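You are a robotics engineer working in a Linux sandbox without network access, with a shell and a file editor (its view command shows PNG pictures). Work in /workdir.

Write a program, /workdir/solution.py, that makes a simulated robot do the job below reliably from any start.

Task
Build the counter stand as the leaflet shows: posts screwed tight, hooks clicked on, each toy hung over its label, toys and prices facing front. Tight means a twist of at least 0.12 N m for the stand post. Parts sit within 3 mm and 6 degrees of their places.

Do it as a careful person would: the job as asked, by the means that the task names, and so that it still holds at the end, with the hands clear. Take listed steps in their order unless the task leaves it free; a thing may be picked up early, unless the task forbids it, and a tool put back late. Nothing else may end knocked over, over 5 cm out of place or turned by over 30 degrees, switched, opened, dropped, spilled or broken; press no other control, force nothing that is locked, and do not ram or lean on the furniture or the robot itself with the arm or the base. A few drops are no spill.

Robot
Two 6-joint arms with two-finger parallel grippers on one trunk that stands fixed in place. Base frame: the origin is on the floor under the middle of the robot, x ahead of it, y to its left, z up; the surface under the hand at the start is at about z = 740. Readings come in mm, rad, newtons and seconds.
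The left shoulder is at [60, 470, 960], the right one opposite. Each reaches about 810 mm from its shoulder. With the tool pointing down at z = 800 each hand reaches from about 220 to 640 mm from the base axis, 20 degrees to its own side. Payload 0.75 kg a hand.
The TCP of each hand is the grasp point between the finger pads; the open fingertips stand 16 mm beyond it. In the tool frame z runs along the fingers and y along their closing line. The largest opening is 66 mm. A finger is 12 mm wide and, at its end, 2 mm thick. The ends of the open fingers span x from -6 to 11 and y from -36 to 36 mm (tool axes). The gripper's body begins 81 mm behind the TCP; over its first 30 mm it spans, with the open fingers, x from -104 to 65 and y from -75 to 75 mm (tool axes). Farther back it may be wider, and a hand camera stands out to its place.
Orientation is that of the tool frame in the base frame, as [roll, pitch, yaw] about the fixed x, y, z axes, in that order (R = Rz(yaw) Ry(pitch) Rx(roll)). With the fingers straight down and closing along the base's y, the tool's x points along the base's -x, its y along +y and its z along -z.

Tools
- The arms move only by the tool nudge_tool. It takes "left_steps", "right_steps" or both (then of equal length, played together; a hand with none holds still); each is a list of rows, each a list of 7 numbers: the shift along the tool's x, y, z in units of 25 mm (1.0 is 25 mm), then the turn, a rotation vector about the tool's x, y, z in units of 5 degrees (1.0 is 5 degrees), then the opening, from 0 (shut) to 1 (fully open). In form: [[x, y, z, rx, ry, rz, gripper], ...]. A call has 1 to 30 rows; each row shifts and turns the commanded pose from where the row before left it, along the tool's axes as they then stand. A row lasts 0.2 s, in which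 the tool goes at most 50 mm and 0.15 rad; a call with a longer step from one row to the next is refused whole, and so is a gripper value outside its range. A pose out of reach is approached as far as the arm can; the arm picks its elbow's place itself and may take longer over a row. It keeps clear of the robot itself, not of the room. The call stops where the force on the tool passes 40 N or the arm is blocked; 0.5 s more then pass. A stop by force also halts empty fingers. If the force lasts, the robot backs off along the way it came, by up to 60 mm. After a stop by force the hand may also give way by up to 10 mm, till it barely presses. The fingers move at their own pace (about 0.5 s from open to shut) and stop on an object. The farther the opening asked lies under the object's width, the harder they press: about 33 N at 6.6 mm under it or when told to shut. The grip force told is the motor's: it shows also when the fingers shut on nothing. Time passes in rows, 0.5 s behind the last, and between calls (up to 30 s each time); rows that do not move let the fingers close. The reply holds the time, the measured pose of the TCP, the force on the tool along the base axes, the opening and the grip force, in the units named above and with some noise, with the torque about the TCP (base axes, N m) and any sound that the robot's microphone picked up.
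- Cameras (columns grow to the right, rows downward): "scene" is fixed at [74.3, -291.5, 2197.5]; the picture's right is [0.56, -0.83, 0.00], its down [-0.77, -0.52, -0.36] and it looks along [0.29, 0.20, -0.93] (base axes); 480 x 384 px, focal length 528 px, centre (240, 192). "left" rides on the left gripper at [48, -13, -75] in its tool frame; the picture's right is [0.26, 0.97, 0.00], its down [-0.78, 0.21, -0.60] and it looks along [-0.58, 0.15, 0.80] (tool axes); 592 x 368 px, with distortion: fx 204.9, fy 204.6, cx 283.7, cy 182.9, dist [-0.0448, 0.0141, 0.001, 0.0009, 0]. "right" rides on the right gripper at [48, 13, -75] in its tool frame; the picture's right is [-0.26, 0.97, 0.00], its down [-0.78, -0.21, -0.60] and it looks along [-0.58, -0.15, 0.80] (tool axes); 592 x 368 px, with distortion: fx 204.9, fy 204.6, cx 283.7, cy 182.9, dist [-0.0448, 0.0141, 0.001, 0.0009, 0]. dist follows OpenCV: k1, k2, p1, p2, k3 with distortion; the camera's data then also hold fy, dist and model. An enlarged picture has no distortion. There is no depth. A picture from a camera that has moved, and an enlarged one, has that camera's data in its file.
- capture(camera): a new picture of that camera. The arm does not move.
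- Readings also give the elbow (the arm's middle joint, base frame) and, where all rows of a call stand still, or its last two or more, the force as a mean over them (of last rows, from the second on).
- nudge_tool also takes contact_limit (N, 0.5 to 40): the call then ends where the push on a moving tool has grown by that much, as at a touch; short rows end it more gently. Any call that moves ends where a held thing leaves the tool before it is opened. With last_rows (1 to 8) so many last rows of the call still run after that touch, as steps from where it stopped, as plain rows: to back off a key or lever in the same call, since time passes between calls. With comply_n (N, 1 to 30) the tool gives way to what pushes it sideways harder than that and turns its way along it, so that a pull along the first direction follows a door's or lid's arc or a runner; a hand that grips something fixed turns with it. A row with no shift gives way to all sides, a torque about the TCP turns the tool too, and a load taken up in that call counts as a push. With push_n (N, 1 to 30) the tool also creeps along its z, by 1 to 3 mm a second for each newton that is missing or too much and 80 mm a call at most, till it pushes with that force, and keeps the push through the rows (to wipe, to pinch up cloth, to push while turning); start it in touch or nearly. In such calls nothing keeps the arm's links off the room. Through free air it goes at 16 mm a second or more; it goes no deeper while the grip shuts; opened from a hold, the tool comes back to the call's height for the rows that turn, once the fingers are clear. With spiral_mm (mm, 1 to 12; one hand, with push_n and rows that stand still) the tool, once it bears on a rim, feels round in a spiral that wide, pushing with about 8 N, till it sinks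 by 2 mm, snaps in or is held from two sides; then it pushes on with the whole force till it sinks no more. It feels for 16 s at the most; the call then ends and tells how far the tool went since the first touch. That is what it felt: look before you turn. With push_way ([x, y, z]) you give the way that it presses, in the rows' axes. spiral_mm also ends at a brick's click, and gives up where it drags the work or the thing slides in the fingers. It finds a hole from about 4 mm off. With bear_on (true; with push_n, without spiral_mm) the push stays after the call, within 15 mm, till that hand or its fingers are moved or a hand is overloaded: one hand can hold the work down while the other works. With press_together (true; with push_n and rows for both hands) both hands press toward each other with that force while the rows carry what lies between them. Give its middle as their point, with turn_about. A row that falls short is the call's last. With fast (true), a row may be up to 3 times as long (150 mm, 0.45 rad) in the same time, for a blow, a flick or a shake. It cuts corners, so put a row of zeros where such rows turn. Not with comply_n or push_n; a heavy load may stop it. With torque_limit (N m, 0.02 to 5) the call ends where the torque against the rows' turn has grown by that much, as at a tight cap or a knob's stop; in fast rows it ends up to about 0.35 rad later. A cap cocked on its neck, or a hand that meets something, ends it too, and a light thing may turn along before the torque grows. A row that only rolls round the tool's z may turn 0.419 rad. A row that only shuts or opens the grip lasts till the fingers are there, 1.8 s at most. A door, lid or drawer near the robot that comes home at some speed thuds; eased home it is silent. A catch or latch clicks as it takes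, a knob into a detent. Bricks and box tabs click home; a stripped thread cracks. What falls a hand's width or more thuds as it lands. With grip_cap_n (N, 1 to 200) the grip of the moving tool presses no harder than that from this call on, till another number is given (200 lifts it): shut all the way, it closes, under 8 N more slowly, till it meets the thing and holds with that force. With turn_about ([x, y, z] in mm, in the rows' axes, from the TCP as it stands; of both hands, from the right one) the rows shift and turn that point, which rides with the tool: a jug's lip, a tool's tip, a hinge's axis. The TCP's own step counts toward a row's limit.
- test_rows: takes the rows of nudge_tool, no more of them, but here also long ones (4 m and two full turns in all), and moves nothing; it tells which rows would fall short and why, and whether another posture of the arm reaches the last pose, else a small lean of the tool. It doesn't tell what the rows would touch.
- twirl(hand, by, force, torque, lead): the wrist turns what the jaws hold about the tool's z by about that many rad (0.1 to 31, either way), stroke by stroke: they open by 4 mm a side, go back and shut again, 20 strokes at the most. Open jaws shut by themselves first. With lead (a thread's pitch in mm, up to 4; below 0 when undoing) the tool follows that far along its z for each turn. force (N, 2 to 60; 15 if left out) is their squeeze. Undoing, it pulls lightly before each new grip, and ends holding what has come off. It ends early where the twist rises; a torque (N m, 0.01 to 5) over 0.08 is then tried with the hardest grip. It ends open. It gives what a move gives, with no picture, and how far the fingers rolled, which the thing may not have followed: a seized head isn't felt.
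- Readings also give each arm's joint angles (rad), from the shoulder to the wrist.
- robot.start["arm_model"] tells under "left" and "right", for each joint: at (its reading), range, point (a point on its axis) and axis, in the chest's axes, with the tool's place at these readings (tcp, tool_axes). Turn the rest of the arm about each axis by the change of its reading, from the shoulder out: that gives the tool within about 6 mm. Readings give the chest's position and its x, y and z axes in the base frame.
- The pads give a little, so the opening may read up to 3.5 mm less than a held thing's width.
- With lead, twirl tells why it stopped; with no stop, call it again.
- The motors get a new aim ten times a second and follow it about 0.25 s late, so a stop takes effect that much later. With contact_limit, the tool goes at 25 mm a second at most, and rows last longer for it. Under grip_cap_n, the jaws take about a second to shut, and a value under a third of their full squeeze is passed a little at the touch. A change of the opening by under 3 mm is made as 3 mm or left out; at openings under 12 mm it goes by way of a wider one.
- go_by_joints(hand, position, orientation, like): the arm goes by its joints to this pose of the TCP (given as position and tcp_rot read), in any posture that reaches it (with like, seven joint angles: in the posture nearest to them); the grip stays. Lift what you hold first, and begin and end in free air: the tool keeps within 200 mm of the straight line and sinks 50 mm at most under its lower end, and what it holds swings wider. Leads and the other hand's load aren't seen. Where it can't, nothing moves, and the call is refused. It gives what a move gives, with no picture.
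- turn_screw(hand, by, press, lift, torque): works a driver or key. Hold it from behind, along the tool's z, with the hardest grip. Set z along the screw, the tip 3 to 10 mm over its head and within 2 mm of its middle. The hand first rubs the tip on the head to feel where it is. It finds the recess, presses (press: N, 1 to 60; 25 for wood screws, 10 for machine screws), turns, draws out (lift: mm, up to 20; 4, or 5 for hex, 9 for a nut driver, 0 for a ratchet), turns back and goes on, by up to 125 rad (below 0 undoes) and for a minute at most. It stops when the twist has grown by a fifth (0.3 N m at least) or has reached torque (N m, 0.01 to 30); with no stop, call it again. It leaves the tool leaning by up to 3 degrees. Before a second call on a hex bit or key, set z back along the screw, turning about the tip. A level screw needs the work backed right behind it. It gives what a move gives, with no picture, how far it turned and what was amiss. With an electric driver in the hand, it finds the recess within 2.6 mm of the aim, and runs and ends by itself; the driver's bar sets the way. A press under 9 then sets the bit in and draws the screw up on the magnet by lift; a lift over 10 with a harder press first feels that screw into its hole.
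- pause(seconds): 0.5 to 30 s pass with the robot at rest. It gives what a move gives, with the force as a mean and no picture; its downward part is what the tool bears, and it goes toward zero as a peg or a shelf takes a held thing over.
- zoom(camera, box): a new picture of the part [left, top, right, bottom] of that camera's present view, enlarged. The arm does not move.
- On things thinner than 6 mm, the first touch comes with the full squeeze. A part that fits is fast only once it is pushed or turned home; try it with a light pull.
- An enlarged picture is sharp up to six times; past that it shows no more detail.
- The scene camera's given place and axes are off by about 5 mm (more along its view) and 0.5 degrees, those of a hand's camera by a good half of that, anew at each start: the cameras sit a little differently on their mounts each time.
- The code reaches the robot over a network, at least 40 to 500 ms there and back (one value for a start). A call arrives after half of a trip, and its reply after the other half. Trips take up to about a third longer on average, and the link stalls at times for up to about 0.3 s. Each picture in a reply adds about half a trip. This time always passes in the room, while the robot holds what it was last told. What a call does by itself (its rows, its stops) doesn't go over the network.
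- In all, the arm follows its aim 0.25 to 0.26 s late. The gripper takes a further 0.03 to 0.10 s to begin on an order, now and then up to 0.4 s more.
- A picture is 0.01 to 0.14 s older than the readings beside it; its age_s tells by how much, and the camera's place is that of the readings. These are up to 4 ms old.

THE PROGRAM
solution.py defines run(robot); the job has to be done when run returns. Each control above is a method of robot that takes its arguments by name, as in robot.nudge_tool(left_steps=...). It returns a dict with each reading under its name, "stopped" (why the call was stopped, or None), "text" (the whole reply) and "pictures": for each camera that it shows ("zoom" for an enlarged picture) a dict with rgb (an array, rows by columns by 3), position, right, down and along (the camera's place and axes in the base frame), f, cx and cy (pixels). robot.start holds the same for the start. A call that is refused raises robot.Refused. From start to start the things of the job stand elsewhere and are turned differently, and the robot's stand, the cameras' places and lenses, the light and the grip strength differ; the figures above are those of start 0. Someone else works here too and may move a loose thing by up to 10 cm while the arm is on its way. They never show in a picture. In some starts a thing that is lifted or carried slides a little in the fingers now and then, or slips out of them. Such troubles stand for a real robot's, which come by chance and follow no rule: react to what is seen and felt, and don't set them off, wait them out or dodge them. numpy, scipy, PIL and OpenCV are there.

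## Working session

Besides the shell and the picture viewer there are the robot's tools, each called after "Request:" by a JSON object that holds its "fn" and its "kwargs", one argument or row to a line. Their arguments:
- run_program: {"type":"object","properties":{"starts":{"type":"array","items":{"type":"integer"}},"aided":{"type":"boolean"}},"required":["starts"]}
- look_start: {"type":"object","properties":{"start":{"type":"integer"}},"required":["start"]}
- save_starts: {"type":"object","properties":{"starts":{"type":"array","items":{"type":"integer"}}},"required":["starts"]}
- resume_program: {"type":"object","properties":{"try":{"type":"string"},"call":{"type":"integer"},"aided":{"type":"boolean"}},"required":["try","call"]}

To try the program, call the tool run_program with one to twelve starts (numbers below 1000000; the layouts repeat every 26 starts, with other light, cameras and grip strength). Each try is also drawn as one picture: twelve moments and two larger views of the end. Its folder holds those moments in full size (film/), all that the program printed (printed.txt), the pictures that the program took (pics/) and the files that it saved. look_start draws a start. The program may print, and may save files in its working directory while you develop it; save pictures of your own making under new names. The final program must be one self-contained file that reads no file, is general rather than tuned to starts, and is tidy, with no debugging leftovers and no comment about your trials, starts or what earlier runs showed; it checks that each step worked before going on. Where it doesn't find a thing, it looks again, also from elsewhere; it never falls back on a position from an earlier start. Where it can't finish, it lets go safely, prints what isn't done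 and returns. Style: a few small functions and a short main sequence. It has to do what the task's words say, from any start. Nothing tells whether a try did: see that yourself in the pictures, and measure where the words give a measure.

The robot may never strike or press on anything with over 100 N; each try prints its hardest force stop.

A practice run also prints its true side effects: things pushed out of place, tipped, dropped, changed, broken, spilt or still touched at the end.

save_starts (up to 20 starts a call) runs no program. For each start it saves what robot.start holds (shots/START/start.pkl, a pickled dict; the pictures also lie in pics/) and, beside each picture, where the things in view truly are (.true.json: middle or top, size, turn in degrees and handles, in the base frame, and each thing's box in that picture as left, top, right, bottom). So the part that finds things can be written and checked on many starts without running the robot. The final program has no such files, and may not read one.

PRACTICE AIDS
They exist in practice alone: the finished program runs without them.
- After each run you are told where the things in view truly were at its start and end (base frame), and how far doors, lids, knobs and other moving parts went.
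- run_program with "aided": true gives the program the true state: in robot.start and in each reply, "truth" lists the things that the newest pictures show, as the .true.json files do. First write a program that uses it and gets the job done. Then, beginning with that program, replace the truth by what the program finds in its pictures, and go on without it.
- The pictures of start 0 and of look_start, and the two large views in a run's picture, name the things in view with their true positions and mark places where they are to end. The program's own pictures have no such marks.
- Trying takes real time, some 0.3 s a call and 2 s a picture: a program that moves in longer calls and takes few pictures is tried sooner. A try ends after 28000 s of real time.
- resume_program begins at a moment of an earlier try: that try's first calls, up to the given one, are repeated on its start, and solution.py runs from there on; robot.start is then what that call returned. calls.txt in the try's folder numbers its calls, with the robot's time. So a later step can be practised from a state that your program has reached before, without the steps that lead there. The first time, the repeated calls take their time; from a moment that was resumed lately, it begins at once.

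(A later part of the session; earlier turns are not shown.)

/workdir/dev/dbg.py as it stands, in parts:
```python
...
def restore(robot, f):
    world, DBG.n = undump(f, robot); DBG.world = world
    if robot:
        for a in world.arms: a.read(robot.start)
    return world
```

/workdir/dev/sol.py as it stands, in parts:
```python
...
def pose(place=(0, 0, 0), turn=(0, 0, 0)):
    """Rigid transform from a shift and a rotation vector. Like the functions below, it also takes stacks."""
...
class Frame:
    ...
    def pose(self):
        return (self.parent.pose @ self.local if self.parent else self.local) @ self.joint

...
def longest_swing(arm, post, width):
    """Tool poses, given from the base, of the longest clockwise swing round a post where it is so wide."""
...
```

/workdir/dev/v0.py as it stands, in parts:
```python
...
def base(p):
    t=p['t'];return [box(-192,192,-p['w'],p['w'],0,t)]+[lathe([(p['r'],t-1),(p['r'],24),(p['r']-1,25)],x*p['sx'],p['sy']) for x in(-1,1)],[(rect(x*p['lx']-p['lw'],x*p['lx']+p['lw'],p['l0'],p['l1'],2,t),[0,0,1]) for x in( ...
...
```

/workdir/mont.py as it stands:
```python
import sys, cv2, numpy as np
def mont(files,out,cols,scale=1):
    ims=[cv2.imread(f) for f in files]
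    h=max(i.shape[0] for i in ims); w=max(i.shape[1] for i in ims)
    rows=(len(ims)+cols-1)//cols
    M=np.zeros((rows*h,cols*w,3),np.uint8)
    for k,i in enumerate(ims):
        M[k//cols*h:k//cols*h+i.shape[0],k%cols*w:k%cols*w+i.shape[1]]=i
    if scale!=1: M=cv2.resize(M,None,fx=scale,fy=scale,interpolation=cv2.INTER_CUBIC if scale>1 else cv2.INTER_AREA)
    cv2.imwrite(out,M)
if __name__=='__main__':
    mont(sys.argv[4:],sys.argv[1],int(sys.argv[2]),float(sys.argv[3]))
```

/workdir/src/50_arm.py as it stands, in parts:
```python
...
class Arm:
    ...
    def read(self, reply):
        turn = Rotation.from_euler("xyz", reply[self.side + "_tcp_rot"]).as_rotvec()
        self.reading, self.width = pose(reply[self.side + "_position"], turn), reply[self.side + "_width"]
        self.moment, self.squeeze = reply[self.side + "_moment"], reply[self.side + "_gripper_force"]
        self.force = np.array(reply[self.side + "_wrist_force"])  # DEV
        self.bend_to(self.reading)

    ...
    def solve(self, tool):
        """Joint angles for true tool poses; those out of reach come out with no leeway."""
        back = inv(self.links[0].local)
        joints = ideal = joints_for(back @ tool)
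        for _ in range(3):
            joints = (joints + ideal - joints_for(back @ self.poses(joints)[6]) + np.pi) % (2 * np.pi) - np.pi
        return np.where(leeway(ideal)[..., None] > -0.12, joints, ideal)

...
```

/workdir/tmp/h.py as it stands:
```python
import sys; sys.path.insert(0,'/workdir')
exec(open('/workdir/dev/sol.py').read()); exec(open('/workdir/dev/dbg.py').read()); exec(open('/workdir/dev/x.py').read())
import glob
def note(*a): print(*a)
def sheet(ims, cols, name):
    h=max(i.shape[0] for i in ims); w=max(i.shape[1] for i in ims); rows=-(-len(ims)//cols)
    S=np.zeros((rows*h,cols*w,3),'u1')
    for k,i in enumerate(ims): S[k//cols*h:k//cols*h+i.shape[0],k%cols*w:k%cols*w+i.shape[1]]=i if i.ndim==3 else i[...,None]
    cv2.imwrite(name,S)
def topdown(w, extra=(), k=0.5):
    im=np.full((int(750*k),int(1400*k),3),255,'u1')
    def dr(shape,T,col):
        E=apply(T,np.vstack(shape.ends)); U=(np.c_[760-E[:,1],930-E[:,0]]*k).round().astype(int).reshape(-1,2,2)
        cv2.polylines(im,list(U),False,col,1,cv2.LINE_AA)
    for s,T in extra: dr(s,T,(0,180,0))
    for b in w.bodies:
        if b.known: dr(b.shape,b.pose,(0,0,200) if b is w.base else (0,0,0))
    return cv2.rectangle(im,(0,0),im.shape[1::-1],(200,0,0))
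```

Request:
{"fn": "run_program", "kwargs": {
  "starts": [1,5,0,17]
}}

```text
start 1: the program ran to its end; ended at 1396 s after 655 calls; force stops 0; side effects: none; picture: runs/033_start1/film.png
truly, at the start (base frame, mm): stand base middle [542.0, 37.0, 752.0], turned -80.0 degrees; hook bar middle [412.0, 102.0, 765.0], turned -91.0 degrees; yellow toy card middle [520.0, 385.0, 755.0], turned -119.0 degrees; blue toy card middle [464.0, 498.0, 758.0], turned 43.0 degrees; green toy card middle [575.0, 271.0, 751.0], turned -83.0 degrees; pink toy card middle [326.0, 353.0, 751.0], turned 88.0 degrees; price ticket holder middle [627.0, -431.0, 753.0], turned -99.0 degrees; price ticket holder middle [507.0, -310.0, 753.0], turned 109.0 degrees; price ticket holder middle [432.0, -379.0, 753.0], turned 175.0 degrees; price ticket holder middle [414.0, -224.0, 753.0], turned -153.0 degrees; header sign middle [355.0, -18.0, 770.0], turned -90.0 degrees; stand post middle [686.0, 418.0, 864.0], turned -84.0 degrees; stand post middle [694.0, 342.0, 864.0], turned -84.0 degrees; display hook middle [606.0, -216.0, 782.0], turned -90.0 degrees; display hook middle [606.0, -262.0, 782.0], turned -90.0 degrees; display hook middle [606.0, -308.0, 782.0], turned -90.0 degrees
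truly, at the end (base frame, mm): stand base middle [539.0, 28.0, 752.0], turned -83.0 degrees; hook bar middle [412.0, 102.0, 765.0], turned -91.0 degrees; yellow toy card middle [520.0, 385.0, 755.0], turned -119.0 degrees; blue toy card middle [464.0, 498.0, 758.0], turned 43.0 degrees; green toy card middle [575.0, 271.0, 751.0], turned -83.0 degrees; pink toy card middle [326.0, 353.0, 751.0], turned 88.0 degrees; price ticket holder middle [627.0, -431.0, 753.0], turned -99.0 degrees; price ticket holder middle [507.0, -310.0, 753.0], turned 109.0 degrees; price ticket holder middle [432.0, -379.0, 753.0], turned 175.0 degrees; price ticket holder middle [414.0, -224.0, 753.0], turned -153.0 degrees; header sign middle [355.0, -18.0, 770.0], turned -90.0 degrees; stand post middle [603.0, -137.0, 862.0], turned -163.0 degrees; stand post middle [560.0, 204.0, 862.0], turned -78.0 degrees; display hook middle [606.0, -216.0, 782.0], turned -90.0 degrees; display hook middle [606.0, -262.0, 782.0], turned -90.0 degrees; display hook middle [606.0, -308.0, 782.0], turned -90.0 degrees
Mishap: the post jams
Mishap: the post jams
Mishap: the post does not get tight
Mishap: the post does not get tight
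Mishap: the post does not get tight
Mishap: the post does not get tight
Mishap: the post does not get tight
Mishap: the post does not get tight
Mishap: the post does not get tight
Not done: post, bar, hook, hook, hook, hook, toy card, toy card, toy card, toy card, price holder, price holder, price holder, price holder, header

start 5: the program ran to its end; ended at 2131 s after 1052 calls; force stops 0; side effects: none; picture: runs/033_start5/film.png
truly, at the start (base frame, mm): stand base middle [525.0, 50.0, 752.0], turned -90.0 degrees; hook bar middle [410.0, 50.0, 765.0], turned -90.0 degrees; yellow toy card middle [592.0, 489.0, 751.0], turned -10.0 degrees; blue toy card middle [269.0, 470.0, 751.0], turned 88.0 degrees; green toy card middle [666.0, 324.0, 751.0], turned 69.0 degrees; pink toy card middle [458.0, 490.0, 755.0], turned -112.0 degrees; price ticket holder middle [285.0, -294.0, 753.0], turned -50.0 degrees; price ticket holder middle [463.0, -347.0, 753.0], turned -50.0 degrees; price ticket holder middle [454.0, -262.0, 753.0], turned 33.0 degrees; price ticket holder middle [274.0, -98.0, 753.0], turned -94.0 degrees; header sign middle [322.0, 50.0, 770.0], turned -90.0 degrees; stand post middle [585.0, 413.0, 864.0], turned -90.0 degrees; stand post middle [585.0, 337.0, 864.0], turned -90.0 degrees; display hook middle [587.0, -162.0, 750.0], turned 164.0 degrees; display hook middle [556.0, -262.0, 782.0], turned -90.0 degrees; display hook middle [556.0, -308.0, 782.0], turned -90.0 degrees
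truly, at the end (base frame, mm): stand base middle [501.0, 40.0, 752.0], turned -98.0 degrees; hook bar middle [404.0, 50.0, 765.0], turned -92.0 degrees; yellow toy card middle [592.0, 489.0, 751.0], turned -10.0 degrees; blue toy card middle [269.0, 470.0, 751.0], turned 88.0 degrees; green toy card middle [666.0, 324.0, 751.0], turned 69.0 degrees; pink toy card middle [458.0, 490.0, 755.0], turned -112.0 degrees; price ticket holder middle [285.0, -294.0, 753.0], turned -50.0 degrees; price ticket holder middle [463.0, -347.0, 753.0], turned -50.0 degrees; price ticket holder middle [454.0, -262.0, 753.0], turned 33.0 degrees; price ticket holder middle [274.0, -98.0, 753.0], turned -94.0 degrees; header sign middle [322.0, 50.0, 770.0], turned -90.0 degrees; stand post middle [520.0, -136.0, 862.0], turned 18.0 degrees; stand post middle [565.0, 205.0, 862.0], turned -118.0 degrees; display hook middle [584.0, -167.0, 750.0], turned 170.0 degrees; display hook middle [556.0, -262.0, 782.0], turned -90.0 degrees; display hook middle [556.0, -308.0, 782.0], turned -90.0 degrees
Mishap: no hand has room to turn the post
Mishap: no hand has room to turn the post
Mishap: no hand has room to turn the post
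Mishap: the post does not get tight
Mishap: the post does not get tight
Mishap: the post does not get tight
Mishap: the post does not get tight
Not done: post, bar, hook, hook, hook, hook, toy card, toy card, toy card, toy card, price holder, price holder, price holder, price holder, header

start 0: the program ran to its end; ended at 5046 s after 2685 calls; force stops 2, the hardest at 44 N; side effects: ps price2 on the floor; picture: runs/033_start0/film.png
truly, at the start (base frame, mm): stand base middle [593.0, 144.0, 752.0], turned -90.0 degrees; hook bar middle [435.0, 34.0, 765.0], turned -102.0 degrees; yellow toy card middle [371.0, 299.0, 755.0], turned 34.0 degrees; blue toy card middle [445.0, 556.0, 751.0], turned -176.0 degrees; green toy card middle [764.0, 490.0, 751.0], turned 148.0 degrees; pink toy card middle [390.0, 428.0, 757.0], turned 88.0 degrees; price ticket holder middle [372.0, -354.0, 753.0], turned 169.0 degrees; price ticket holder middle [331.0, -237.0, 753.0], turned -173.0 degrees; price ticket holder middle [416.0, -282.0, 753.0], turned 46.0 degrees; price ticket holder middle [381.0, -197.0, 753.0], turned 174.0 degrees; header sign middle [292.0, 53.0, 770.0], turned -91.0 degrees; stand post middle [585.0, 463.0, 864.0], turned -90.0 degrees; stand post middle [585.0, 387.0, 864.0], turned -90.0 degrees; display hook middle [547.0, -106.0, 750.0], turned -152.0 degrees; display hook middle [573.0, -206.0, 782.0], turned -88.0 degrees; display hook middle [575.0, -252.0, 782.0], turned -88.0 degrees
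truly, at the end (base frame, mm): stand base middle [524.0, 167.0, 752.0], turned -115.0 degrees; hook bar middle [560.0, 150.0, 917.0], turned -115.0 degrees; yellow toy card middle [567.0, 287.0, 853.0], turned -115.0 degrees; blue toy card middle [530.0, 210.0, 852.0], turned -115.0 degrees; green toy card middle [691.0, 354.0, 758.0], turned 133.0 degrees; pink toy card middle [460.0, 56.0, 853.0], turned -115.0 degrees; price ticket holder middle [460.0, 149.0, 940.0], turned -115.0 degrees; price ticket holder middle [423.0, 73.0, 940.0], turned -115.0 degrees; price ticket holder middle [532.0, 305.0, 940.0], turned -115.0 degrees; header sign middle [291.0, 53.0, 770.0], turned -91.0 degrees; stand post middle [489.0, -7.0, 862.0], turned -180.0 degrees; stand post middle [636.0, 304.0, 862.0], turned -153.0 degrees; display hook middle [498.0, 132.0, 918.0], turned -115.0 degrees; display hook middle [571.0, 286.0, 918.0], turned -115.0 degrees; display hook middle [535.0, 209.0, 918.0], turned -115.0 degrees; display hook middle [462.0, 55.0, 918.0], turned -115.0 degrees
Mishap: the post jams
Mishap: the post does not get tight
Mishap: the post does not get tight
Mishap: the post does not get tight
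Mishap: the post does not get tight
Mishap: the post does not get tight
Mishap: the bar jams
Mishap: the bar jams
Mishap: stopped in row 1 (right hand): the force on the tool passed its limit at 44 N (the readings are from after the stop); the commanded pose is now the measured one
Mishap: stopped in row 10 (right hand): the force on the tool passed its limit at 43 N (the readings are from after the stop); the commanded pose is now the measured one
Mishap: the fingers missed the toy card
Mishap: the fingers missed the toy card
Mishap: the fingers missed the toy card
Mishap: the fingers missed the toy card
Mishap: the toy card is nowhere to be seen
Mishap: the toy card is nowhere to be seen
Mishap: the toy card is nowhere to be seen
Mishap: the left arm fell short
Mishap: the right arm fell short
Mishap: the right arm fell short
Mishap: the right arm fell short
Mishap: the right arm fell short
Mishap: the right arm fell short
Mishap: the right arm fell short
Mishap: the right arm fell short
Mishap: the right arm fell short
Mishap: the price holder jams
Mishap: the price holder jams
Mishap: the price holder jams
Mishap: the price holder is not where it was
Mishap: no hand gets at the header
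Mishap: no hand gets at the header
Mishap: no hand gets at the header
Mishap: no hand gets at the header
Mishap: no hand gets at the header
Mishap: no hand gets at the header
Mishap: no hand gets at the header
Not done: toy card, price holder, header

start 17: the program ran to its end; ended at 2402 s after 1193 calls; force stops 3, the hardest at 44 N; side effects: none; picture: runs/033_start17/film.png
truly, at the start (base frame, mm): stand base middle [533.0, 124.0, 752.0], turned 89.0 degrees; hook bar middle [424.0, 114.0, 765.0], turned -91.0 degrees; yellow toy card middle [432.0, 638.0, 751.0], turned 143.0 degrees; blue toy card middle [329.0, 337.0, 756.0], turned 39.0 degrees; green toy card middle [753.0, 276.0, 751.0], turned -95.0 degrees; pink toy card middle [496.0, 500.0, 751.0], turned -13.0 degrees; price ticket holder middle [408.0, -401.0, 753.0], turned -116.0 degrees; price ticket holder middle [384.0, -74.0, 753.0], turned 88.0 degrees; price ticket holder middle [354.0, 40.0, 753.0], turned -77.0 degrees; price ticket holder middle [552.0, -383.0, 753.0], turned -88.0 degrees; header sign middle [308.0, 64.0, 770.0], turned -88.0 degrees; stand post middle [585.0, 463.0, 864.0], turned -90.0 degrees; stand post middle [585.0, 387.0, 864.0], turned -90.0 degrees; display hook middle [593.0, -85.0, 750.0], turned -168.0 degrees; display hook middle [597.0, -214.0, 782.0], turned -75.0 degrees; display hook middle [609.0, -259.0, 782.0], turned -75.0 degrees
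truly, at the end (base frame, mm): stand base middle [438.0, 123.0, 752.0], turned 63.0 degrees; hook bar middle [402.0, 141.0, 917.0], turned 63.0 degrees; yellow toy card middle [391.0, 4.0, 853.0], turned 64.0 degrees; blue toy card middle [431.0, 79.0, 853.0], turned 63.0 degrees; green toy card middle [753.0, 276.0, 751.0], turned -95.0 degrees; pink toy card middle [496.0, 500.0, 751.0], turned -13.0 degrees; price ticket holder middle [427.0, -14.0, 940.0], turned 63.0 degrees; price ticket holder middle [374.0, -81.0, 753.0], turned 119.0 degrees; price ticket holder middle [319.0, 52.0, 753.0], turned -117.0 degrees; price ticket holder middle [552.0, -383.0, 753.0], turned -88.0 degrees; header sign middle [401.0, 142.0, 977.0], turned -117.0 degrees; stand post middle [478.0, 296.0, 862.0], turned -121.0 degrees; stand post middle [323.0, -12.0, 862.0], turned 145.0 degrees; display hook middle [590.0, -75.0, 750.0], turned 152.0 degrees; display hook middle [388.0, 6.0, 918.0], turned 63.0 degrees; display hook middle [426.0, 81.0, 918.0], turned 63.0 degrees
rom after the stop); the commanded pose is now the measured one
Mishap: stopped in row 18 (right hand): the force on the tool passed its limit at 44 N (the readings are from after the stop); the commanded pose is now the measured one
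Mishap: no hand gets at the base
Mishap: no hand gets at the base
Mishap: no hand gets at the base
Mishap: no hand gets at the base
Mishap: no hand gets at the base
Mishap: no hand gets at the base
Mishap: no hand gets at the base
Mishap: no hand gets at the base
Mishap: no hand gets at the base
Mishap: no hand gets at the base
Mishap: no hand gets at the base
Mishap: no hand gets at the base
Mishap: no hand gets at the base
Mishap: no hand gets at the base
Mishap: no hand gets at the base
Mishap: no hand gets at the base
Mishap: no hand gets at the base
Mishap: no hand gets at the base
Mishap: no hand gets at the base
Mishap: no hand gets at the base
Mishap: no hand gets at the base
Mishap: no hand gets at the base
Mishap: no hand gets at the base
Mishap: no hand gets at the base
Mishap: no hand gets at the base
Mishap: no hand gets at the base
Mishap: no hand gets at the base
Mishap: no hand gets at the base
Mishap: the hook is not where it was
Mishap: no hand gets at the hook
Mishap: no hand gets at the hook
Mishap: no hand gets at the hook
Mishap: no hand gets at the hook
Mishap: no hand gets at the hook
Mishap: no hand gets at the hook
Mishap: the fingers missed the toy card
Mishap: the fingers missed the toy card
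Mishap: no clear way for the right arm
Mishap: no clear way for the right arm
Mishap: no hand gets at the toy card
Mishap: no hand gets at the toy card
Mishap: no hand gets at the toy card
Mishap: no hand gets at the toy card
Mishap: no hand gets at the toy card
Mishap: no hand gets at the toy card
Mishap: no hand gets at the toy card
Mishap: no hand gets at the price holder
Mishap: no hand gets at the price holder
Mishap: no hand gets at the price holder
Mishap: no hand gets at the price holder
Mishap: no hand gets at the price holder
Mishap: no hand gets at the price holder
Mishap: no hand gets at the price holder
Mishap: no hand gets at the price holder
Mishap: no hand gets at the price holder
Mishap: no hand gets at the price holder
Mishap: no hand gets at the price holder
Mishap: no hand gets at the price holder
Mishap: no hand gets at the price holder
Mishap: no hand gets at the price holder
Mishap: the header is not where it was
Not done: hook, toy card, toy card, price holder, price holder, price holder
```

```bash
cd /workdir; cat > felt.py <<'E'
import sys,re,glob
for d in sorted(glob.glob('/workdir/runs/'+sys.argv[1])):
    print('\n==',d[-12:],end='')
    for l in open(d+'/log.txt'):
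        t=l.split(']',1)[1].split()
        if not t: continue
        if t[0]=='INSTALL':
            if t[1]!='post': break
            print('\n',l.split()[0],*t[1:],end=' ')
        if t[0] in('SWING','GRIP'): print(*t,end=': ')
        if t[0]=='STEP' or t[0]=='SITS': print(''.join(t),end=' ')
        if t[0]=='FELT': print(round(float(t[3])*100),end=('w%s '%t[2] if float(t[2])<18.5 else ' '))
        if t[0]=='MISHAP': print('MISHAP',*t[1:5],end=' ')
E
python felt.py '033_start[015]' | cut -c1-420
```

```text
== s/033_start0
 [200 post 0 0 GRIP post 20 18.9 32.9: STEP([[-0.9,0.3,4.0]],[0.6,0.1,-0.1])[-3.71.24.1] SITSpost([[-0.8,0.7,3.7]],[0.6,-0.0,0.1]) SWING 20 25: -1 5 8 8 2 -2 8 -8 0 -1 2 0 5 7 6 5 11 -1 0 2 4 -4 6 -1 10 1 3 6 4 -4 3 18 19 
 [314 post 1 0 GRIP post 20 18.5 33.6: STEP([[0.7,-0.8,13.8]],[-0.6,0.4,-0.0])[0.2-1.2-0.9] MISHAP the post jams [18.5, 
 [352 post 1 1 STEP([[-0.1,0.3,3.7]],[0.4,0.1,-0.4])[-3.54.2-0.8] SITSpost([[0.4,0.4,3.8]],[0.4,0.0,-0.7]) SWING 20 5: 0w18.2 -3w17.5 -4w17.5 4w16.8 -5w17.1 -9w17.5 -3w17.1 1w18.2 -2w17.5 -1w17.5 4w17.1 8w17.5 4w17.1 0w17.1 -7w17.1 -5w17.5 1w17.5 -1w16.8 0w17.5 -3w17.5 5w17.5 4w17.5 0w17.1 -4w17.5 0w17.5 0w17.1 5w17.1 3w17.1 6w17.5 6w16.8 -3w17.1 6w17.5 4w16.8 -2w17.5 4w17.5 -1w16.8 -1w17.1 -4w17.5 -4w17.1 2w17.5 2w1
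 [629 post 1 2 SITSpost([[1.3,-1.2,1.7]],[0.2,-0.2,-0.6]) SWING 20 6: 13w16.1 MISHAP the post does not 
 [648 post 1 3 SITSpost([[0.4,0.6,0.2]],[1.0,0.2,-0.4]) SWING 20 6: -18w16.4 MISHAP the post does not 
 [669 post 1 4 SITSpost([[-0.2,2.5,-2.0]],[0.1,-0.5,-1.3]) SWING 20 7: 0w16.4 MISHAP the post does not 
 [685 post 1 5 SITSpost([[-0.2,1.7,-1.3]],[0.3,-0.1,-2.1]) SWING 20 8: 13w16.4 MISHAP the post does not 
 [702 post 1 6 SITSpost([[-0.4,2.4,-2.3]],[-0.4,-0.7,-2.3]) SWING 20 9: 0w17.5 -5 2 3 2w17.5 4 -1 10w16.8 6w17.1 -10 20 14 13 8 4w17.5 -6 2w17.1 3 2 10w16.8 13 5 7w17.8 -6 1 -3w16.8 2w17.1 11 1w17.1 8 1w17.5 15 4w17.1 16 6 2 -2 3 3w17.5 12 5 9w16.8 4 5 6 10 8 0 10 5 10 
== s/033_start1
 [172 post 0 0 GRIP post 20 19.0 28.8: STEP([[-1.1,2.7,13.5]],[-1.8,1.0,-0.4])[0.7-0.27.5] MISHAP the post jams [19.0, 
 [203 post 0 1 STEP([[3.0,1.1,13.2]],[-1.5,-0.7,0.1])[-1.22.35.1] MISHAP the post jams [19.0, 
 [226 post 0 2 STEP([[-0.3,1.0,4.0]],[0.3,-0.0,0.2])[-3.61.71.4] SITSpost([[-1.0,0.5,3.7]],[0.1,0.1,0.5]) SWING 20 31: 3 -4 -5 -1 8 2 10 -2 10 0 3 -1 9 5 1 5 2 -5 11 7 5 -6 -4 1 1 -1 4 -4 -3 19 6 18 2 9 
 [339 post 1 0 GRIP post 20 19.0 29.2: GRIP post 20 18.3 28.8: STEP([[0.2,1.9,4.7]],[0.8,-0.5,0.4])[-6.5-4.81.3] SITSpost([[0.8,0.1,3.6]],[0.2,-0.2,1.8]) SWING 20 18: -4 -2 -3 3 7 -2 7 1 2 -5w18.3 8w18.2 0w18.3 -8 3 3 -4 1 9 -1w18.3 -2 7 -3 -4 -9 -2 1 -2 -5 -5 6 7 12 7w15.8 MISHAP the post does not 
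 [506 post 1 1 SITSpost([[0.1,0.9,-0.7]],[1.0,0.4,2.3]) SWING 20 17: -2w17.4 4w16.0 MISHAP the post does not 
 [527 post 1 2 SITSpost([[0.7,-0.2,0.7]],[1.4,0.6,2.4]) SWING 20 17: -1w16.0 MISHAP the post does not 
 [545 post 1 3 SITSpost([[0.6,0.0,0.7]],[1.9,0.7,2.6]) SWING 20 18: 6w16.1 MISHAP the post does not 
 [563 post 1 4 SITSpost([[0.2,0.4,0.2]],[1.4,0.8,1.6]) SWING 20 19: 19w16.1 MISHAP the post does not 
 [582 post 1 5 SITSpost([[0.4,0.1,0.5]],[1.7,0.7,1.0]) SWING 20 20: -4w17.6 6w18.3 7w16.9 -9w16.8 20w16.5 MISHAP the post does not 
 [621 post 1 6 SITSpost([[0.4,0.0,0.5]],[1.6,0.7,1.2]) SWING 20 20: 1w17.8 3w18.3 9w17.1 -9w16.1 MISHAP the post does not 
== s/033_start5
 [190 post 0 0 GRIP post 20 19.0 25.9: STEP([[-1.0,0.3,3.6]],[0.3,0.2,-0.4])[-2.72.21.1] SITSpost([[-0.8,0.6,3.8]],[0.4,0.2,-0.4]) SWING 20 30: 5 -2 10 5 -2 10 3 0 9 5 2 -3 7 3 -1 6 6 0 1 10 7 -6 -3 8 9 7 0 -1 4 3 21 7 21 21 SWING 28 8: 42 13 -3 36 
 [342 post 1 0 GRIP post 20 19.0 26.0: GRIP post 20 19.0 26.2: STEP([[0.8,0.5,4.3]],[0.2,-0.2,0.4])[0.0.92.5] SITSpost([[0.4,0.8,3.7]],[0.4,-0.2,0.7]) SWING 20 24: 0 -6 -1 6 1 -4 9 -4 8 -6 6 6 5 8 10 3 -5 2 0 3 4 4 9 4 8 3 3 3 -3 -6 9 -18 34 -8 28 20 SWING 28 2: MISHAP no hand has room 
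 [504 post 1 1 SITSpost([[0.3,0.9,-0.5]],[0.9,0.2,0.4]) SWING 20 25: 25 -2 27 23 -3w16.7 -1 18 13 9w17.0 14 13 26 13 -12 2 17 12 -5 27 22 4 8w17.0 23 16 17 12 20 18 10w17.0 12 -5 -5 19w16.7 SWING 28 2: MISHAP no hand has room 
 [680 post 1 2 SITSpost([[-0.1,1.9,-1.9]],[-0.0,-0.3,0.8]) SWING 20 25: 1w16.7 11w17.0 3 9 16 12 25 17 -12 7 23 16 4w16.7 21w17.0 11 13 10w16.7 -7 15 26 25 2 24 31 16 3 21 27 4w16.7 1 22 22 23 SWING 28 1: MISHAP no hand has room 
 [840 post 1 3 SITSpost([[-0.2,1.6,-1.7]],[-0.0,-0.2,0.6]) SWING 20 27: 6w17.3 -7 -9 14 23 12w17.3 16 -13 0 9 -8w17.3 1w18.4 -3w16.0 MISHAP the post does not 
 [899 post 1 4 SITSpost([[0.0,1.4,-1.9]],[-0.5,-0.6,0.7]) SWING 20 28: 6w18.0 27 24 -2 18 17w18.0 -9 -2 2 20 -8w17.7 0w18.4 26w16.0 MISHAP the post does not 
 [965 post 1 5 SITSpost([[-0.3,1.7,-1.7]],[0.1,-0.2,1.4]) SWING 20 29: 11 25w16.0 MISHAP the post does not 
 [985 post 1 6 SITSpost([[-0.4,1.8,-1.8]],[-0.2,-0.4,1.9]) SWING 20 29: 29 3 3w17.0 -4w17.3 12w18.0 -2w16.7 16 -8 4 17 -7 9w16.0 MISHAP the post does not 
```

```bash
cd /workdir && cat > tmp/t8.py <<'E'
exec(open('/workdir/tmp/h.py').read())
for f,k in (('033_start0/state_314',0),('033_start0/state_629',1),('033_start1/state_339',0),('033_start1/state_506',1),('033_start5/state_342',0),('033_start5/state_504',1)):
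    w=restore(None,f'runs/{f}.pkl'); p=w.parts[k]
    for a in w.arms:
        s=longest_swing(a,p,20)
        if len(s)>2:
            g=inv(p.seat)@s[0]; T=w.base.pose@s
            print(f,a.side,len(s),'z',g[2,3].round(),'tilt',np.degrees(np.arcsin(-g[2,2])).round(),'camup',g[2,0]>0,'az',np.degrees(np.arctan2(T[[0,-1],1,2],T[[0,-1],0,2])).round(),a.solve(T[[0,-1]]).tolist().__repr__() and a.solve(T[[0,-1]]).ravel())
E
python tmp/t8.py; ./lg 033_start1 . 170 | awk '{n=substr($1,2)+0} n>=527 && n<=545'
```

```text
033_start0/state_314 left 24 z 125.0 tilt 60.0 camup False az [ 54. -85.] [-0.44  0.94  0.77  0.57  1.36 -1.45 -0.12  0.95  0.75 -0.48  1.38  1.46]
033_start0/state_629 right 6 z 118.0 tilt 20.0 camup True az [28. -2.] [ 0.7   0.9   1.22 -2.24  0.28 -0.81  0.85  1.11  0.79 -1.32  0.84 -1.5 ]
033_start1/state_339 left 31 z 125.0 tilt 60.0 camup False az [  63. -117.] [-0.63  0.95  0.74  0.5   1.58 -1.73 -0.29  0.95  0.74 -0.53  1.58  1.82]
033_start1/state_506 right 17 z 125.0 tilt 50.0 camup False az [ 77. -19.] [ 0.39  0.98  0.74  0.65  1.06 -1.19  0.71  1.05  0.6  -0.64  1.17  1.19]
033_start5/state_342 left 30 z 125.0 tilt 60.0 camup False az [  60. -114.] [-0.63  0.93  0.8   0.55  1.51 -1.73 -0.29  0.96  0.74 -0.49  1.56  1.75]
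033_start5/state_504 right 25 z 125.0 tilt 50.0 camup False az [107. -37.] [ 0.42  0.98  0.75  0.65  1.34 -1.65  0.84  0.98  0.74 -0.76  1.34  1.53]
[527 1150s c47] fit s_base ok share 0.97 sur 0.9 inno [1 -2.5 0 -0.1 0 -0.7] at [556.1 31.6 752.4]
[527 1150s c47] CHECKPOINT 527
[527 1150s c47] INSTALL post 1 2
[528 1156s c47] move r 2 5.8s tcp [511.6 -236.6 937.8] miss [-2.6 2.5 -4.6] dq [5.3 6.5 4.9 6.2 -0.4 0.5] F [0.1 -0.8 -0.7] w 33.0
[530 1156s c47] fit r_base ok share 0.96 sur 1.7 inno [-0.9 -1.9 -0.7 -0.2 0.1 0.1] at [554.3 31.9 752.4]
[530 1156s c47] fit r_post ok share 0.76 sur 0.4 inno [0.8 -2.1 1.5 0.5 0.2 0.1] at [622.3 -132.9 862.4]
[530 1156s c47] SITS post ([[0.7, -0.2, 0.7]], [1.4, 0.6, 2.4])
[530 1156s c48] SWING 20 17
[532 1162s c48] move r 2 3.7s tcp [617.9 -156.5 914.5] miss [-0.1 1.7 3.7] dq [3.5 -1.9 -9.4 -6.5 5.9 10.6] F [3 2 -0.3] w 33.0
[533 1163s c48] move r 2 1.6s tcp [617.7 -156.2 914.1] miss [-0.3 2 3] dq [3.7 -0.6 -9.5 -5.3 6 8.2] F [0 0.4 0.4] w 33.0
[534 1163s c48] fit r_base ok share 0.92 sur 1.1 inno [-0.2 0.1 -0.9 0 0 -0.2] at [554.3 31.9 752.4]
[535 1166s c48] move r 4 2.4s tcp [619.8 -138.9 893.5] miss [-1.7 2.8 3.2] dq [5 -4.9 -0.8 -0.8 2.7 8.3] F [-4.7 -0.7 -0.4] w 33.0
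[536 1167s c48] move r 2 1.7s tcp [621.3 -140.9 890.3] miss [-0.2 0.7 -0.1] dq [1.6 1 -2.3 -2.3 0.8 2.6] F [-4.7 -1.5 0.1] w 33.0
[537 1167s c48] fit r_base ok share 0.93 sur 0.4 inno [-0.5 0 0 0.1 0.1 0] at [554.3 32.1 752.4]
[538 1170s c48] move r 3 2.2s tcp [623.6 -128.3 880.3] miss [-0.8 2 3.7] dq [3 -1.7 -8.9 -2.3 9.2 4.7] F [-4.9 -1 -0.5] w 33.0
[539 1171s c48] move r 2 1.6s tcp [624.6 -129.4 876.6] miss [0.2 0.9 0] dq [1.1 3.3 -6.3 -0.9 2.6 2.4] F [-0.5 -0.7 -0.1] w 33.0
[541 1176s c48] move r 7 3.4s tcp [626.1 -128.1 877.1] miss [1.4 2.3 0.8] dq [1.9 2.2 -0.2 8 -16.5 -16.1] F [10.2 6.7 0.7] w 16.0
[541 1176s c48] FELT 1130 16.0 -0.01 -0.01
[543 1180s c48] move r 6 2.3s tcp [602.5 -147.5 907.8] miss [-0.9 -0.9 -3.2] dq [-1.2 0.5 10.3 8.2 -8.9 -17.9] F [1.8 0.4 -0.2] w 33.0
[543 1180s c48] MISHAP the post does not get tight [65.9, 33.0]
[544 1186s c48] move r 2 5.7s tcp [42.3 -252.5 1114.5] miss [2.3 -2.4 -5.4] dq [-11.9 -10.4 26.6 3.5 -13.2 -20.9] F [-0.8 0 0.8] w 33.0
[545 1186s c48] fit s_base ok share 0.97 sur 0.4 inno [1.6 -0.3 0 -0.1 0 -0.4] at [554.2 30.4 752.4]
[545 1186s c48] CHECKPOINT 545
[545 1186s c48] INSTALL post 1 3
[527 1184s c64] move l 2 1.6s tcp [492.4 146 998.9] miss [1.8 -0.6 -1.4] dq [0.5 9.9 -12.2 0.9 4.4 -3.9] F [3.8 -2.7 -2.8] w 3.7
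[528 1185s c64] move l 2 1.7s tcp [491.3 145 999.6] miss [0.7 -1.6 -0.7] dq [-1.2 6 -7.2 -2.2 0.5 -0.6] F [3.9 -2.6 -3.5] w 3.7
[529 1187s c64] move l 2 1.6s tcp [490.8 146.9 997.3] miss [0.2 0.3 -3] dq [1.7 4 3.5 -3.1 -2.1 5.1] F [0.7 -0.9 -3.6] w 3.7
[530 1189s c64] move l 2 1.7s tcp [489.7 146.5 999.8] miss [-0.9 -0.1 -0.5] dq [-0.9 -1.1 3.4 -0.4 -0.2 -1.5] F [1 0.5 -3.6] w 3.7
[531 1189s c64] fit r_bar ok share 0.67 sur 1.6 inno [-1 -0.1 0 0 -0.1 0] at [479.8 146.4 1000.2]
[531 1189s c64] fit r_post ok share 0.97 sur 0.3 inno [-0.1 0 0.4 0 0 0] at [461 -23.8 861.9]
[531 1189s c64] fit r_post FAIL share 0.00 sur 0.0 inno [0 0 0 0 0 -0.] at [496.4 318.3 862]
[532 1189s c64] fit l_bar FAIL share 0.00 sur 0.0 inno [0 0 0 0 0 0.] at [479.9 146.1 1000.2]
[532 1189s c64] fit l_post FAIL share 0.00 sur 0.0 inno [0 0 0 0 0 0.] at [461 -23.8 861.9]
[532 1189s c64] fit l_post FAIL share 0.00 sur 0.0 inno [0 0 0 0 0 -0.] at [496.4 318.3 862]
[533 1189s c64] fit s_bar ok share 0.79 sur 0.5 inno [0.4 0 0 0.1 0.1 0.1] at [480 146.2 1000.2]
[533 1189s c64] fit s_post ok share 0.94 sur 0.2 inno [0 0.2 0 -0.1 0 0] at [461 -23.8 861.9]
[533 1189s c64] fit s_post FAIL share 0.00 sur 0.0 inno [0 0 0 0 0 -0.] at [496.4 318.3 862]
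[534 1189s c64] fit r_bar ok share 0.60 sur 0.4 inno [0.3 -0.1 0.3 -0.1 0 0] at [480 146.2 1000.3]
[534 1189s c64] fit r_post FAIL share 0.00 sur 0.0 inno [0 0 0 0 0 0.] at [461 -23.8 861.9]
[534 1189s c65] fit r_post ok share 0.89 sur 6.4 inno [-0.6 0 -1.8 0 -0.1 0] at [496.3 318 861.9]
[535 1189s c65] fit l_bar ok share 0.70 sur 0.6 inno [0.1 0.2 0.6 -0.1 0 0] at [479.9 146.3 1000.9]
[535 1189s c65] fit l_post ok share 0.85 sur 0.1 inno [-0.2 0 0.1 0 0 0] at [461 -23.8 862]
[535 1189s c65] fit l_post FAIL share 0.00 sur 0.0 inno [0 0 0 0 0 0.] at [496.2 318 861.9]
[536 1189s c65] fit s_bar FAIL share 0.00 sur 0.0 inno [0 0 0 0 0 0.] at [479.9 146.3 1000.9]
[536 1189s c65] fit s_post FAIL share 0.00 sur 0.0 inno [0 0 0 0 0 0.] at [461 -23.8 862]
[536 1189s c65] fit s_post FAIL share 0.00 sur 0.0 inno [0 0 0 0 0 -0.] at [496.2 318 861.9]
[537 1192s c65] move l 2 3.4s tcp [490 146.8 998.9] miss [-0.6 0.3 -1.1] dq [-1.4 -1 4.5 3.5 -1.6 -2] F [2.4 -1.4 -1.8] w 3.7
[538 1194s c65] move l 2 1.6s tcp [489.9 148.3 999.2] miss [-0.7 1.8 -0.8] dq [1.5 -1.2 3.5 2.3 4.7 3.3] F [-0.4 0.2 -4.2] w 3.7
[539 1195s c65] move l 2 1.7s tcp [492.1 146.9 1002.9] miss [1.5 0.4 2.9] dq [1.8 -0.1 -9 0.9 3.8 1] F [4.4 -2.2 -1.6] w 3.7
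[540 1197s c65] move l 2 1.6s tcp [489.9 147.6 1001.2] miss [-0.7 1.1 1.2] dq [1.4 -0.9 -2.8 -0.3 9 -3] F [-2 2.3 -4.1] w 3.7
[541 1199s c65] move l 2 1.7s tcp [490 146.4 1001.1] miss [-0.6 -0.1 1.1] dq [-0.6 -1.3 -1.4 -0.2 3.4 -0.7] F [0.6 -1 -3.4] w 3.7
[542 1201s c65] move l 4 2.5s tcp [491.4 146.1 980.3] miss [0.7 -0.4 0.3] dq [-0.5 1.2 -2.8 1.3 -1.4 -1] F [4.6 -3.4 -1.6] w 3.7
[543 1201s c65] fit r_bar ok share 0.72 sur 0.2 inno [-0.7 0 0.5 -0.5 -0.1 -0.1] at [481.5 146 981.7]
[543 1201s c65] fit r_post ok share 0.68 sur 0.2 inno [0 -0.6 0 0 -0.1 0.1] at [461.4 -23.8 862]
[543 1201s c65] fit r_post ok share 0.74 sur 0.1 inno [0 0.2 -0.2 0 0 0] at [496.2 318 861.9]
[544 1201s c65] fit l_bar ok share 0.61 sur 0.4 inno [-0.2 0.2 0.2 -0.1 0 0.1] at [481.4 145.3 981.5]
[544 1201s c65] fit l_post ok share 0.78 sur 0.1 inno [-0.2 0.1 0 0 0 0] at [461.4 -23.8 862]
[544 1201s c65] fit l_post FAIL share 0.00 sur 0.0 inno [0 0 0 0 0 0.] at [496.1 317.9 861.9]
[544 1201s c65] STEP ([[-1.5, -0.6, 62.2], [-1.5, -1.1, 62.7]], [-0.7, -0.1, -0.1]) [4.6 -3.4 -1.6]
[545 1205s c65] move l 5 3.4s tcp [490.6 147 951.4] miss [-0.4 -0.5 3.9] dq [-1.4 -8.3 1.8 0.1 -1.5 -1.1] F [-1.6 -0.2 -4] w 3.7
```

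```bash
cd /workdir && cat > lg <<'E'
#!/bin/bash
# usage: lg RUN [regex] [width] [from] [to]
d=/workdir/runs/$1; [ -d $d ] || d=$(ls -d /workdir/runs/$1* | head -1)
sed -E -e 's/ +/ /g; s/\[ /[/g; s/\. / /g; s/ \]/]/g; s/-0([] ])/0\1/g; s/^\[([0-9]+) [0-9]+s c[0-9]+\]/\1/; s/ share//; s/ 0.00 sur 0.0 inno.*//' $d/log.txt | awk -v a=${4:-0} -v b=${5:-99999} '$1+0>=a && $1+0<=b' | grep -E "${2:-.}" | cut -c1-${3:-170}
E
python mont.py tmp/m.png 3 1 runs/033_start1/fits/0537*.jpg $(ls runs/033_start1/fits/*r_fingertips.jpg | tail -1)  $(ls runs/033_start1/fits/*l_fingertips.jpg | tail -1); ./lg 033_start1 fingertips; ./lg 033_start5 fingertips;  ./lg 033_start1 . 150 172 203
```

```text
32 fit l_fingertips ok 0.83 sur 2.3 inno [-1.3 1 3 0 0.2 -0.1] at [490.8 222.9 1063.2]
40 fit r_fingertips ok 0.83 sur 1.4 inno [1.1 1.6 -0.6 0 0.4 0] at [440.3 -218.5 1063.8]
158 fit l_fingertips ok 0.88 sur 0.2 inno [0 0 0 0 0.1 0] at [431.4 74.3 852.4]
170 fit r_fingertips ok 0.89 sur 0.8 inno [0.1 0.1 -0.4 0.1 0.2 0] at [410.4 -36.5 859.5]
32 fit l_fingertips ok 0.86 sur 0.8 inno [-0.1 -0.1 1.3 -0.1 0.3 0.1] at [459.4 236.1 1060.5]
40 fit r_fingertips ok 0.73 sur 0.4 inno [0.4 0.8 0.8 0.2 0 -0.1] at [444.1 -212.4 1065.2]
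176 fit l_fingertips ok 0.85 sur 0.2 inno [0.1 0 -0.1 -0.1 0.1 0] at [401.5 117.9 859.6]
188 fit r_fingertips ok 0.87 sur 0.2 inno [0.1 0 -0.2 0.1 0.1 0] at [397.3 -9.5 857.3]
172 fit s_base ok 0.95 sur 0.2 inno [0 0 -0.1 -0.1 0 0] at [552.3 36.4 752.4]
172 CHECKPOINT 172
172 INSTALL post 0 0
172 PICK post 0 0 14 16 0.8 0.3 74
174 move l 2 6.5s tcp [676.6 334.9 914.8] miss [0.4 0.2 1.3] dq [-1.5 1.4 -6.3 5.2 8.5 0.6] F [-1 0.6 0] w 33.0
175 fit l_post ok 0.84 sur 0.2 inno [0.5 0.3 0.2 0 -0.1 0.1] at [703.6 343.3 864.4]
176 move l 4 2.4s tcp [692.2 340.7 893.9] miss [-0.6 0.7 0.8] dq [0.7 -2.2 0.2 -3 4.6 0] F [-5 1.5 0.1] w 33.0
177 fit l_post ok 0.79 sur 0.1 inno [0 0 0.2 -0.1 0 0.1] at [703.6 343.3 864.4]
178 move l 3 2.1s tcp [703.5 343.3 879.5] miss [-0.4 -0.1 0.2] dq [0.1 -0.5 -0.8 -4 2.8 0.6] F [-4.6 1.4 -0.1] w 33.0
179 GRIP post 20 19.0 28.8
180 move l 6 2.2s tcp [701.7 343.9 910.9] miss [-1.9 0.5 -8.7] dq [-0.9 8.7 8.6 4.4 -1.1 -8.5] F [0.3 -0.5 -3.2] w 19.0
180 SEAT 0.3
181 move l 3 2.9s tcp [565.4 211.9 914.5] miss [0.3 -1.3 -4.4] dq [-0.4 9.6 -3.7 -3.3 -3.1 3.7] F [4.2 -2.5 -1.2] w 19.0
182 move r 2 6.0s tcp [444.3 106.1 868.1] miss [1.6 -0.5 1.5] dq [-2.6 -1.2 -2.8 5.4 2.8 -2.8] F [0.4 0.2 0.1] w 65.9
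183 fit r_post ok 0.75 sur 0.4 inno [-0.3 2.8 1.2 0.9 0.8 0.1] at [567 212.7 900.9]
184 fit l_post ok 0.80 sur 4.4 inno [-0.1 -2 -1.3 -0.7 -0.5 -0.3] at [566.6 212.5 900.2]
185 fit s_base ok 0.96 sur 0.1 inno [0.1 -0.1 0 -0.1 0.1 0.1] at [551.8 36.1 752.4]
186 fit r_post ok 0.83 sur 0.9 inno [-0.2 -0.7 -0.1 0 0.1 -0.6] at [566.7 212.4 900.1]
186 fit r_base ok 0.83 sur 2.2 inno [0 1.4 0.2 0.1 -0.1 0.2] at [552 36.1 752.4]
187 fit s_post ok 0.86 sur 1.8 inno [0.4 -1.2 -0.4 0.1 0.1 0.7] at [565.5 212 900.2]
187 fit s_base ok 0.94 sur 0.8 inno [-0.4 0.3 -0.4 -0.1 0 -0.1] at [552 36.4 752.4]
188 move l 4 3.4s tcp [563.4 212.2 894.1] miss [-0.9 -0.6 0.2] dq [-2.9 -0.6 0.7 2.2 3.4 -1.4] F [-0.1 0 -1] w 19.0
189 fit r_post ok 0.81 sur 1.5 inno [0.4 0.3 0.6 0.2 0 -0.3] at [563.7 212.2 879.6]
189 fit r_base ok 0.87 sur 0.4 inno [-0.1 0.4 0 0 0 0.1] at [551.9 36.5 752.4]
190 fit l_post ok 0.85 sur 0.1 inno [0 0 -0.1 0.1 0 0.1] at [564.7 212.3 880.2]
190 fit l_base FAIL
191 fit s_post ok 0.85 sur 1.0 inno [0.1 -0.8 -0.3 0.1 0.1 0.5] at [564.2 212 880.4]
191 fit s_base ok 0.95 sur 0.6 inno [-0.1 0.1 -0.4 -0.1 0 -0.1] at [552 36.6 752.4]
192 move l 2 2.7s tcp [564.2 212.2 894.5] miss [-0.3 -0.9 0.5] dq [-0.7 -2.7 2.9 -1 -5.1 -3.4] F [0.2 0.1 -1.4] w 19.0
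193 move l 2 1.7s tcp [564.2 214.5 893.3] miss [-0.4 1.4 -0.6] dq [0.5 0.4 1.7 2.3 4 -4.9] F [-3.4 2.3 -1.4] w 19.0
194 move l 2 1.7s tcp [565 211.9 895.1] miss [0.5 -1.2 1.1] dq [-0.2 -1.2 -2 -2.6 -3.2 3.7] F [2 -0.7 -0.8] w 19.0
195 move l 2 1.6s tcp [564.5 214 893.5] miss [-0.1 0.9 -0.4] dq [0.3 0.8 0.3 1.8 3 0.6] F [-0.2 -1.1 -1.2] w 19.0
196 move l 3 2.3s tcp [569.1 213.5 890.1] miss [4.5 0.3 12.2] dq [1.7 -14.2 -7.7 17.9 3.4 2.2] F [0.7 -0.2 7.5] w 19.0
197 fit r_post ok 0.81 sur 3.0 inno [-0.9 1.5 -0.7 -3.1 1.2 0.1] at [570.3 214.6 874.5]
197 fit r_base ok 0.97 sur 0.1 inno [-0.1 0 0 0.1 0 0] at [552.1 36.8 752.4]
198 fit l_post ok 0.81 sur 0.8 inno [0.5 -1 0.6 -0.1 -0.1 0] at [570.4 213.7 875.3]
198 fit l_base FAIL
198 STEP ([[-1.1, 2.7, 13.5]], [-1.8, 1.0, -0.4]) [0.7 -0.2 7.5]
199 move l 2 2.5s tcp [566.4 211.8 889.9] miss [-1 0.2 -4] dq [-1.5 6.8 0.5 0.3 2.9 -0.8] F [0.9 -0.3 -3.2] w 19.0
200 move l 3 1.9s tcp [566.9 212.8 900.3] miss [-1.4 2 -3.5] dq [0.2 1.7 9.2 5.5 -0.7 -3.9] F [0.2 0.4 -3] w 19.0
200 MISHAP the post jams [19.0, 65.9]
201 move r 3 5.4s tcp [40.7 -250 1119.7] miss [-0.1 -0.3 -0.2] dq [2.8 -2.5 2.5 -2.6 -2.2 -5.9] F [-0.9 -0.1 -0.1] w 65.9
202 move l 2 6.1s tcp [42.2 249.6 1118.2] miss [1.7 -0.6 -1.3] dq [-0.1 1 3.6 9.2 -4.3 -6.9] F [-1.5 0 -0.6] w 19.0
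203 fit s_base ok 0.96 sur 0.1 inno [0.3 -0.1 0 -0.1 0 -0.1] at [552.1 36.5 752.4]
203 CHECKPOINT 203
203 INSTALL post 0 1
203 SEAT 0.3
```

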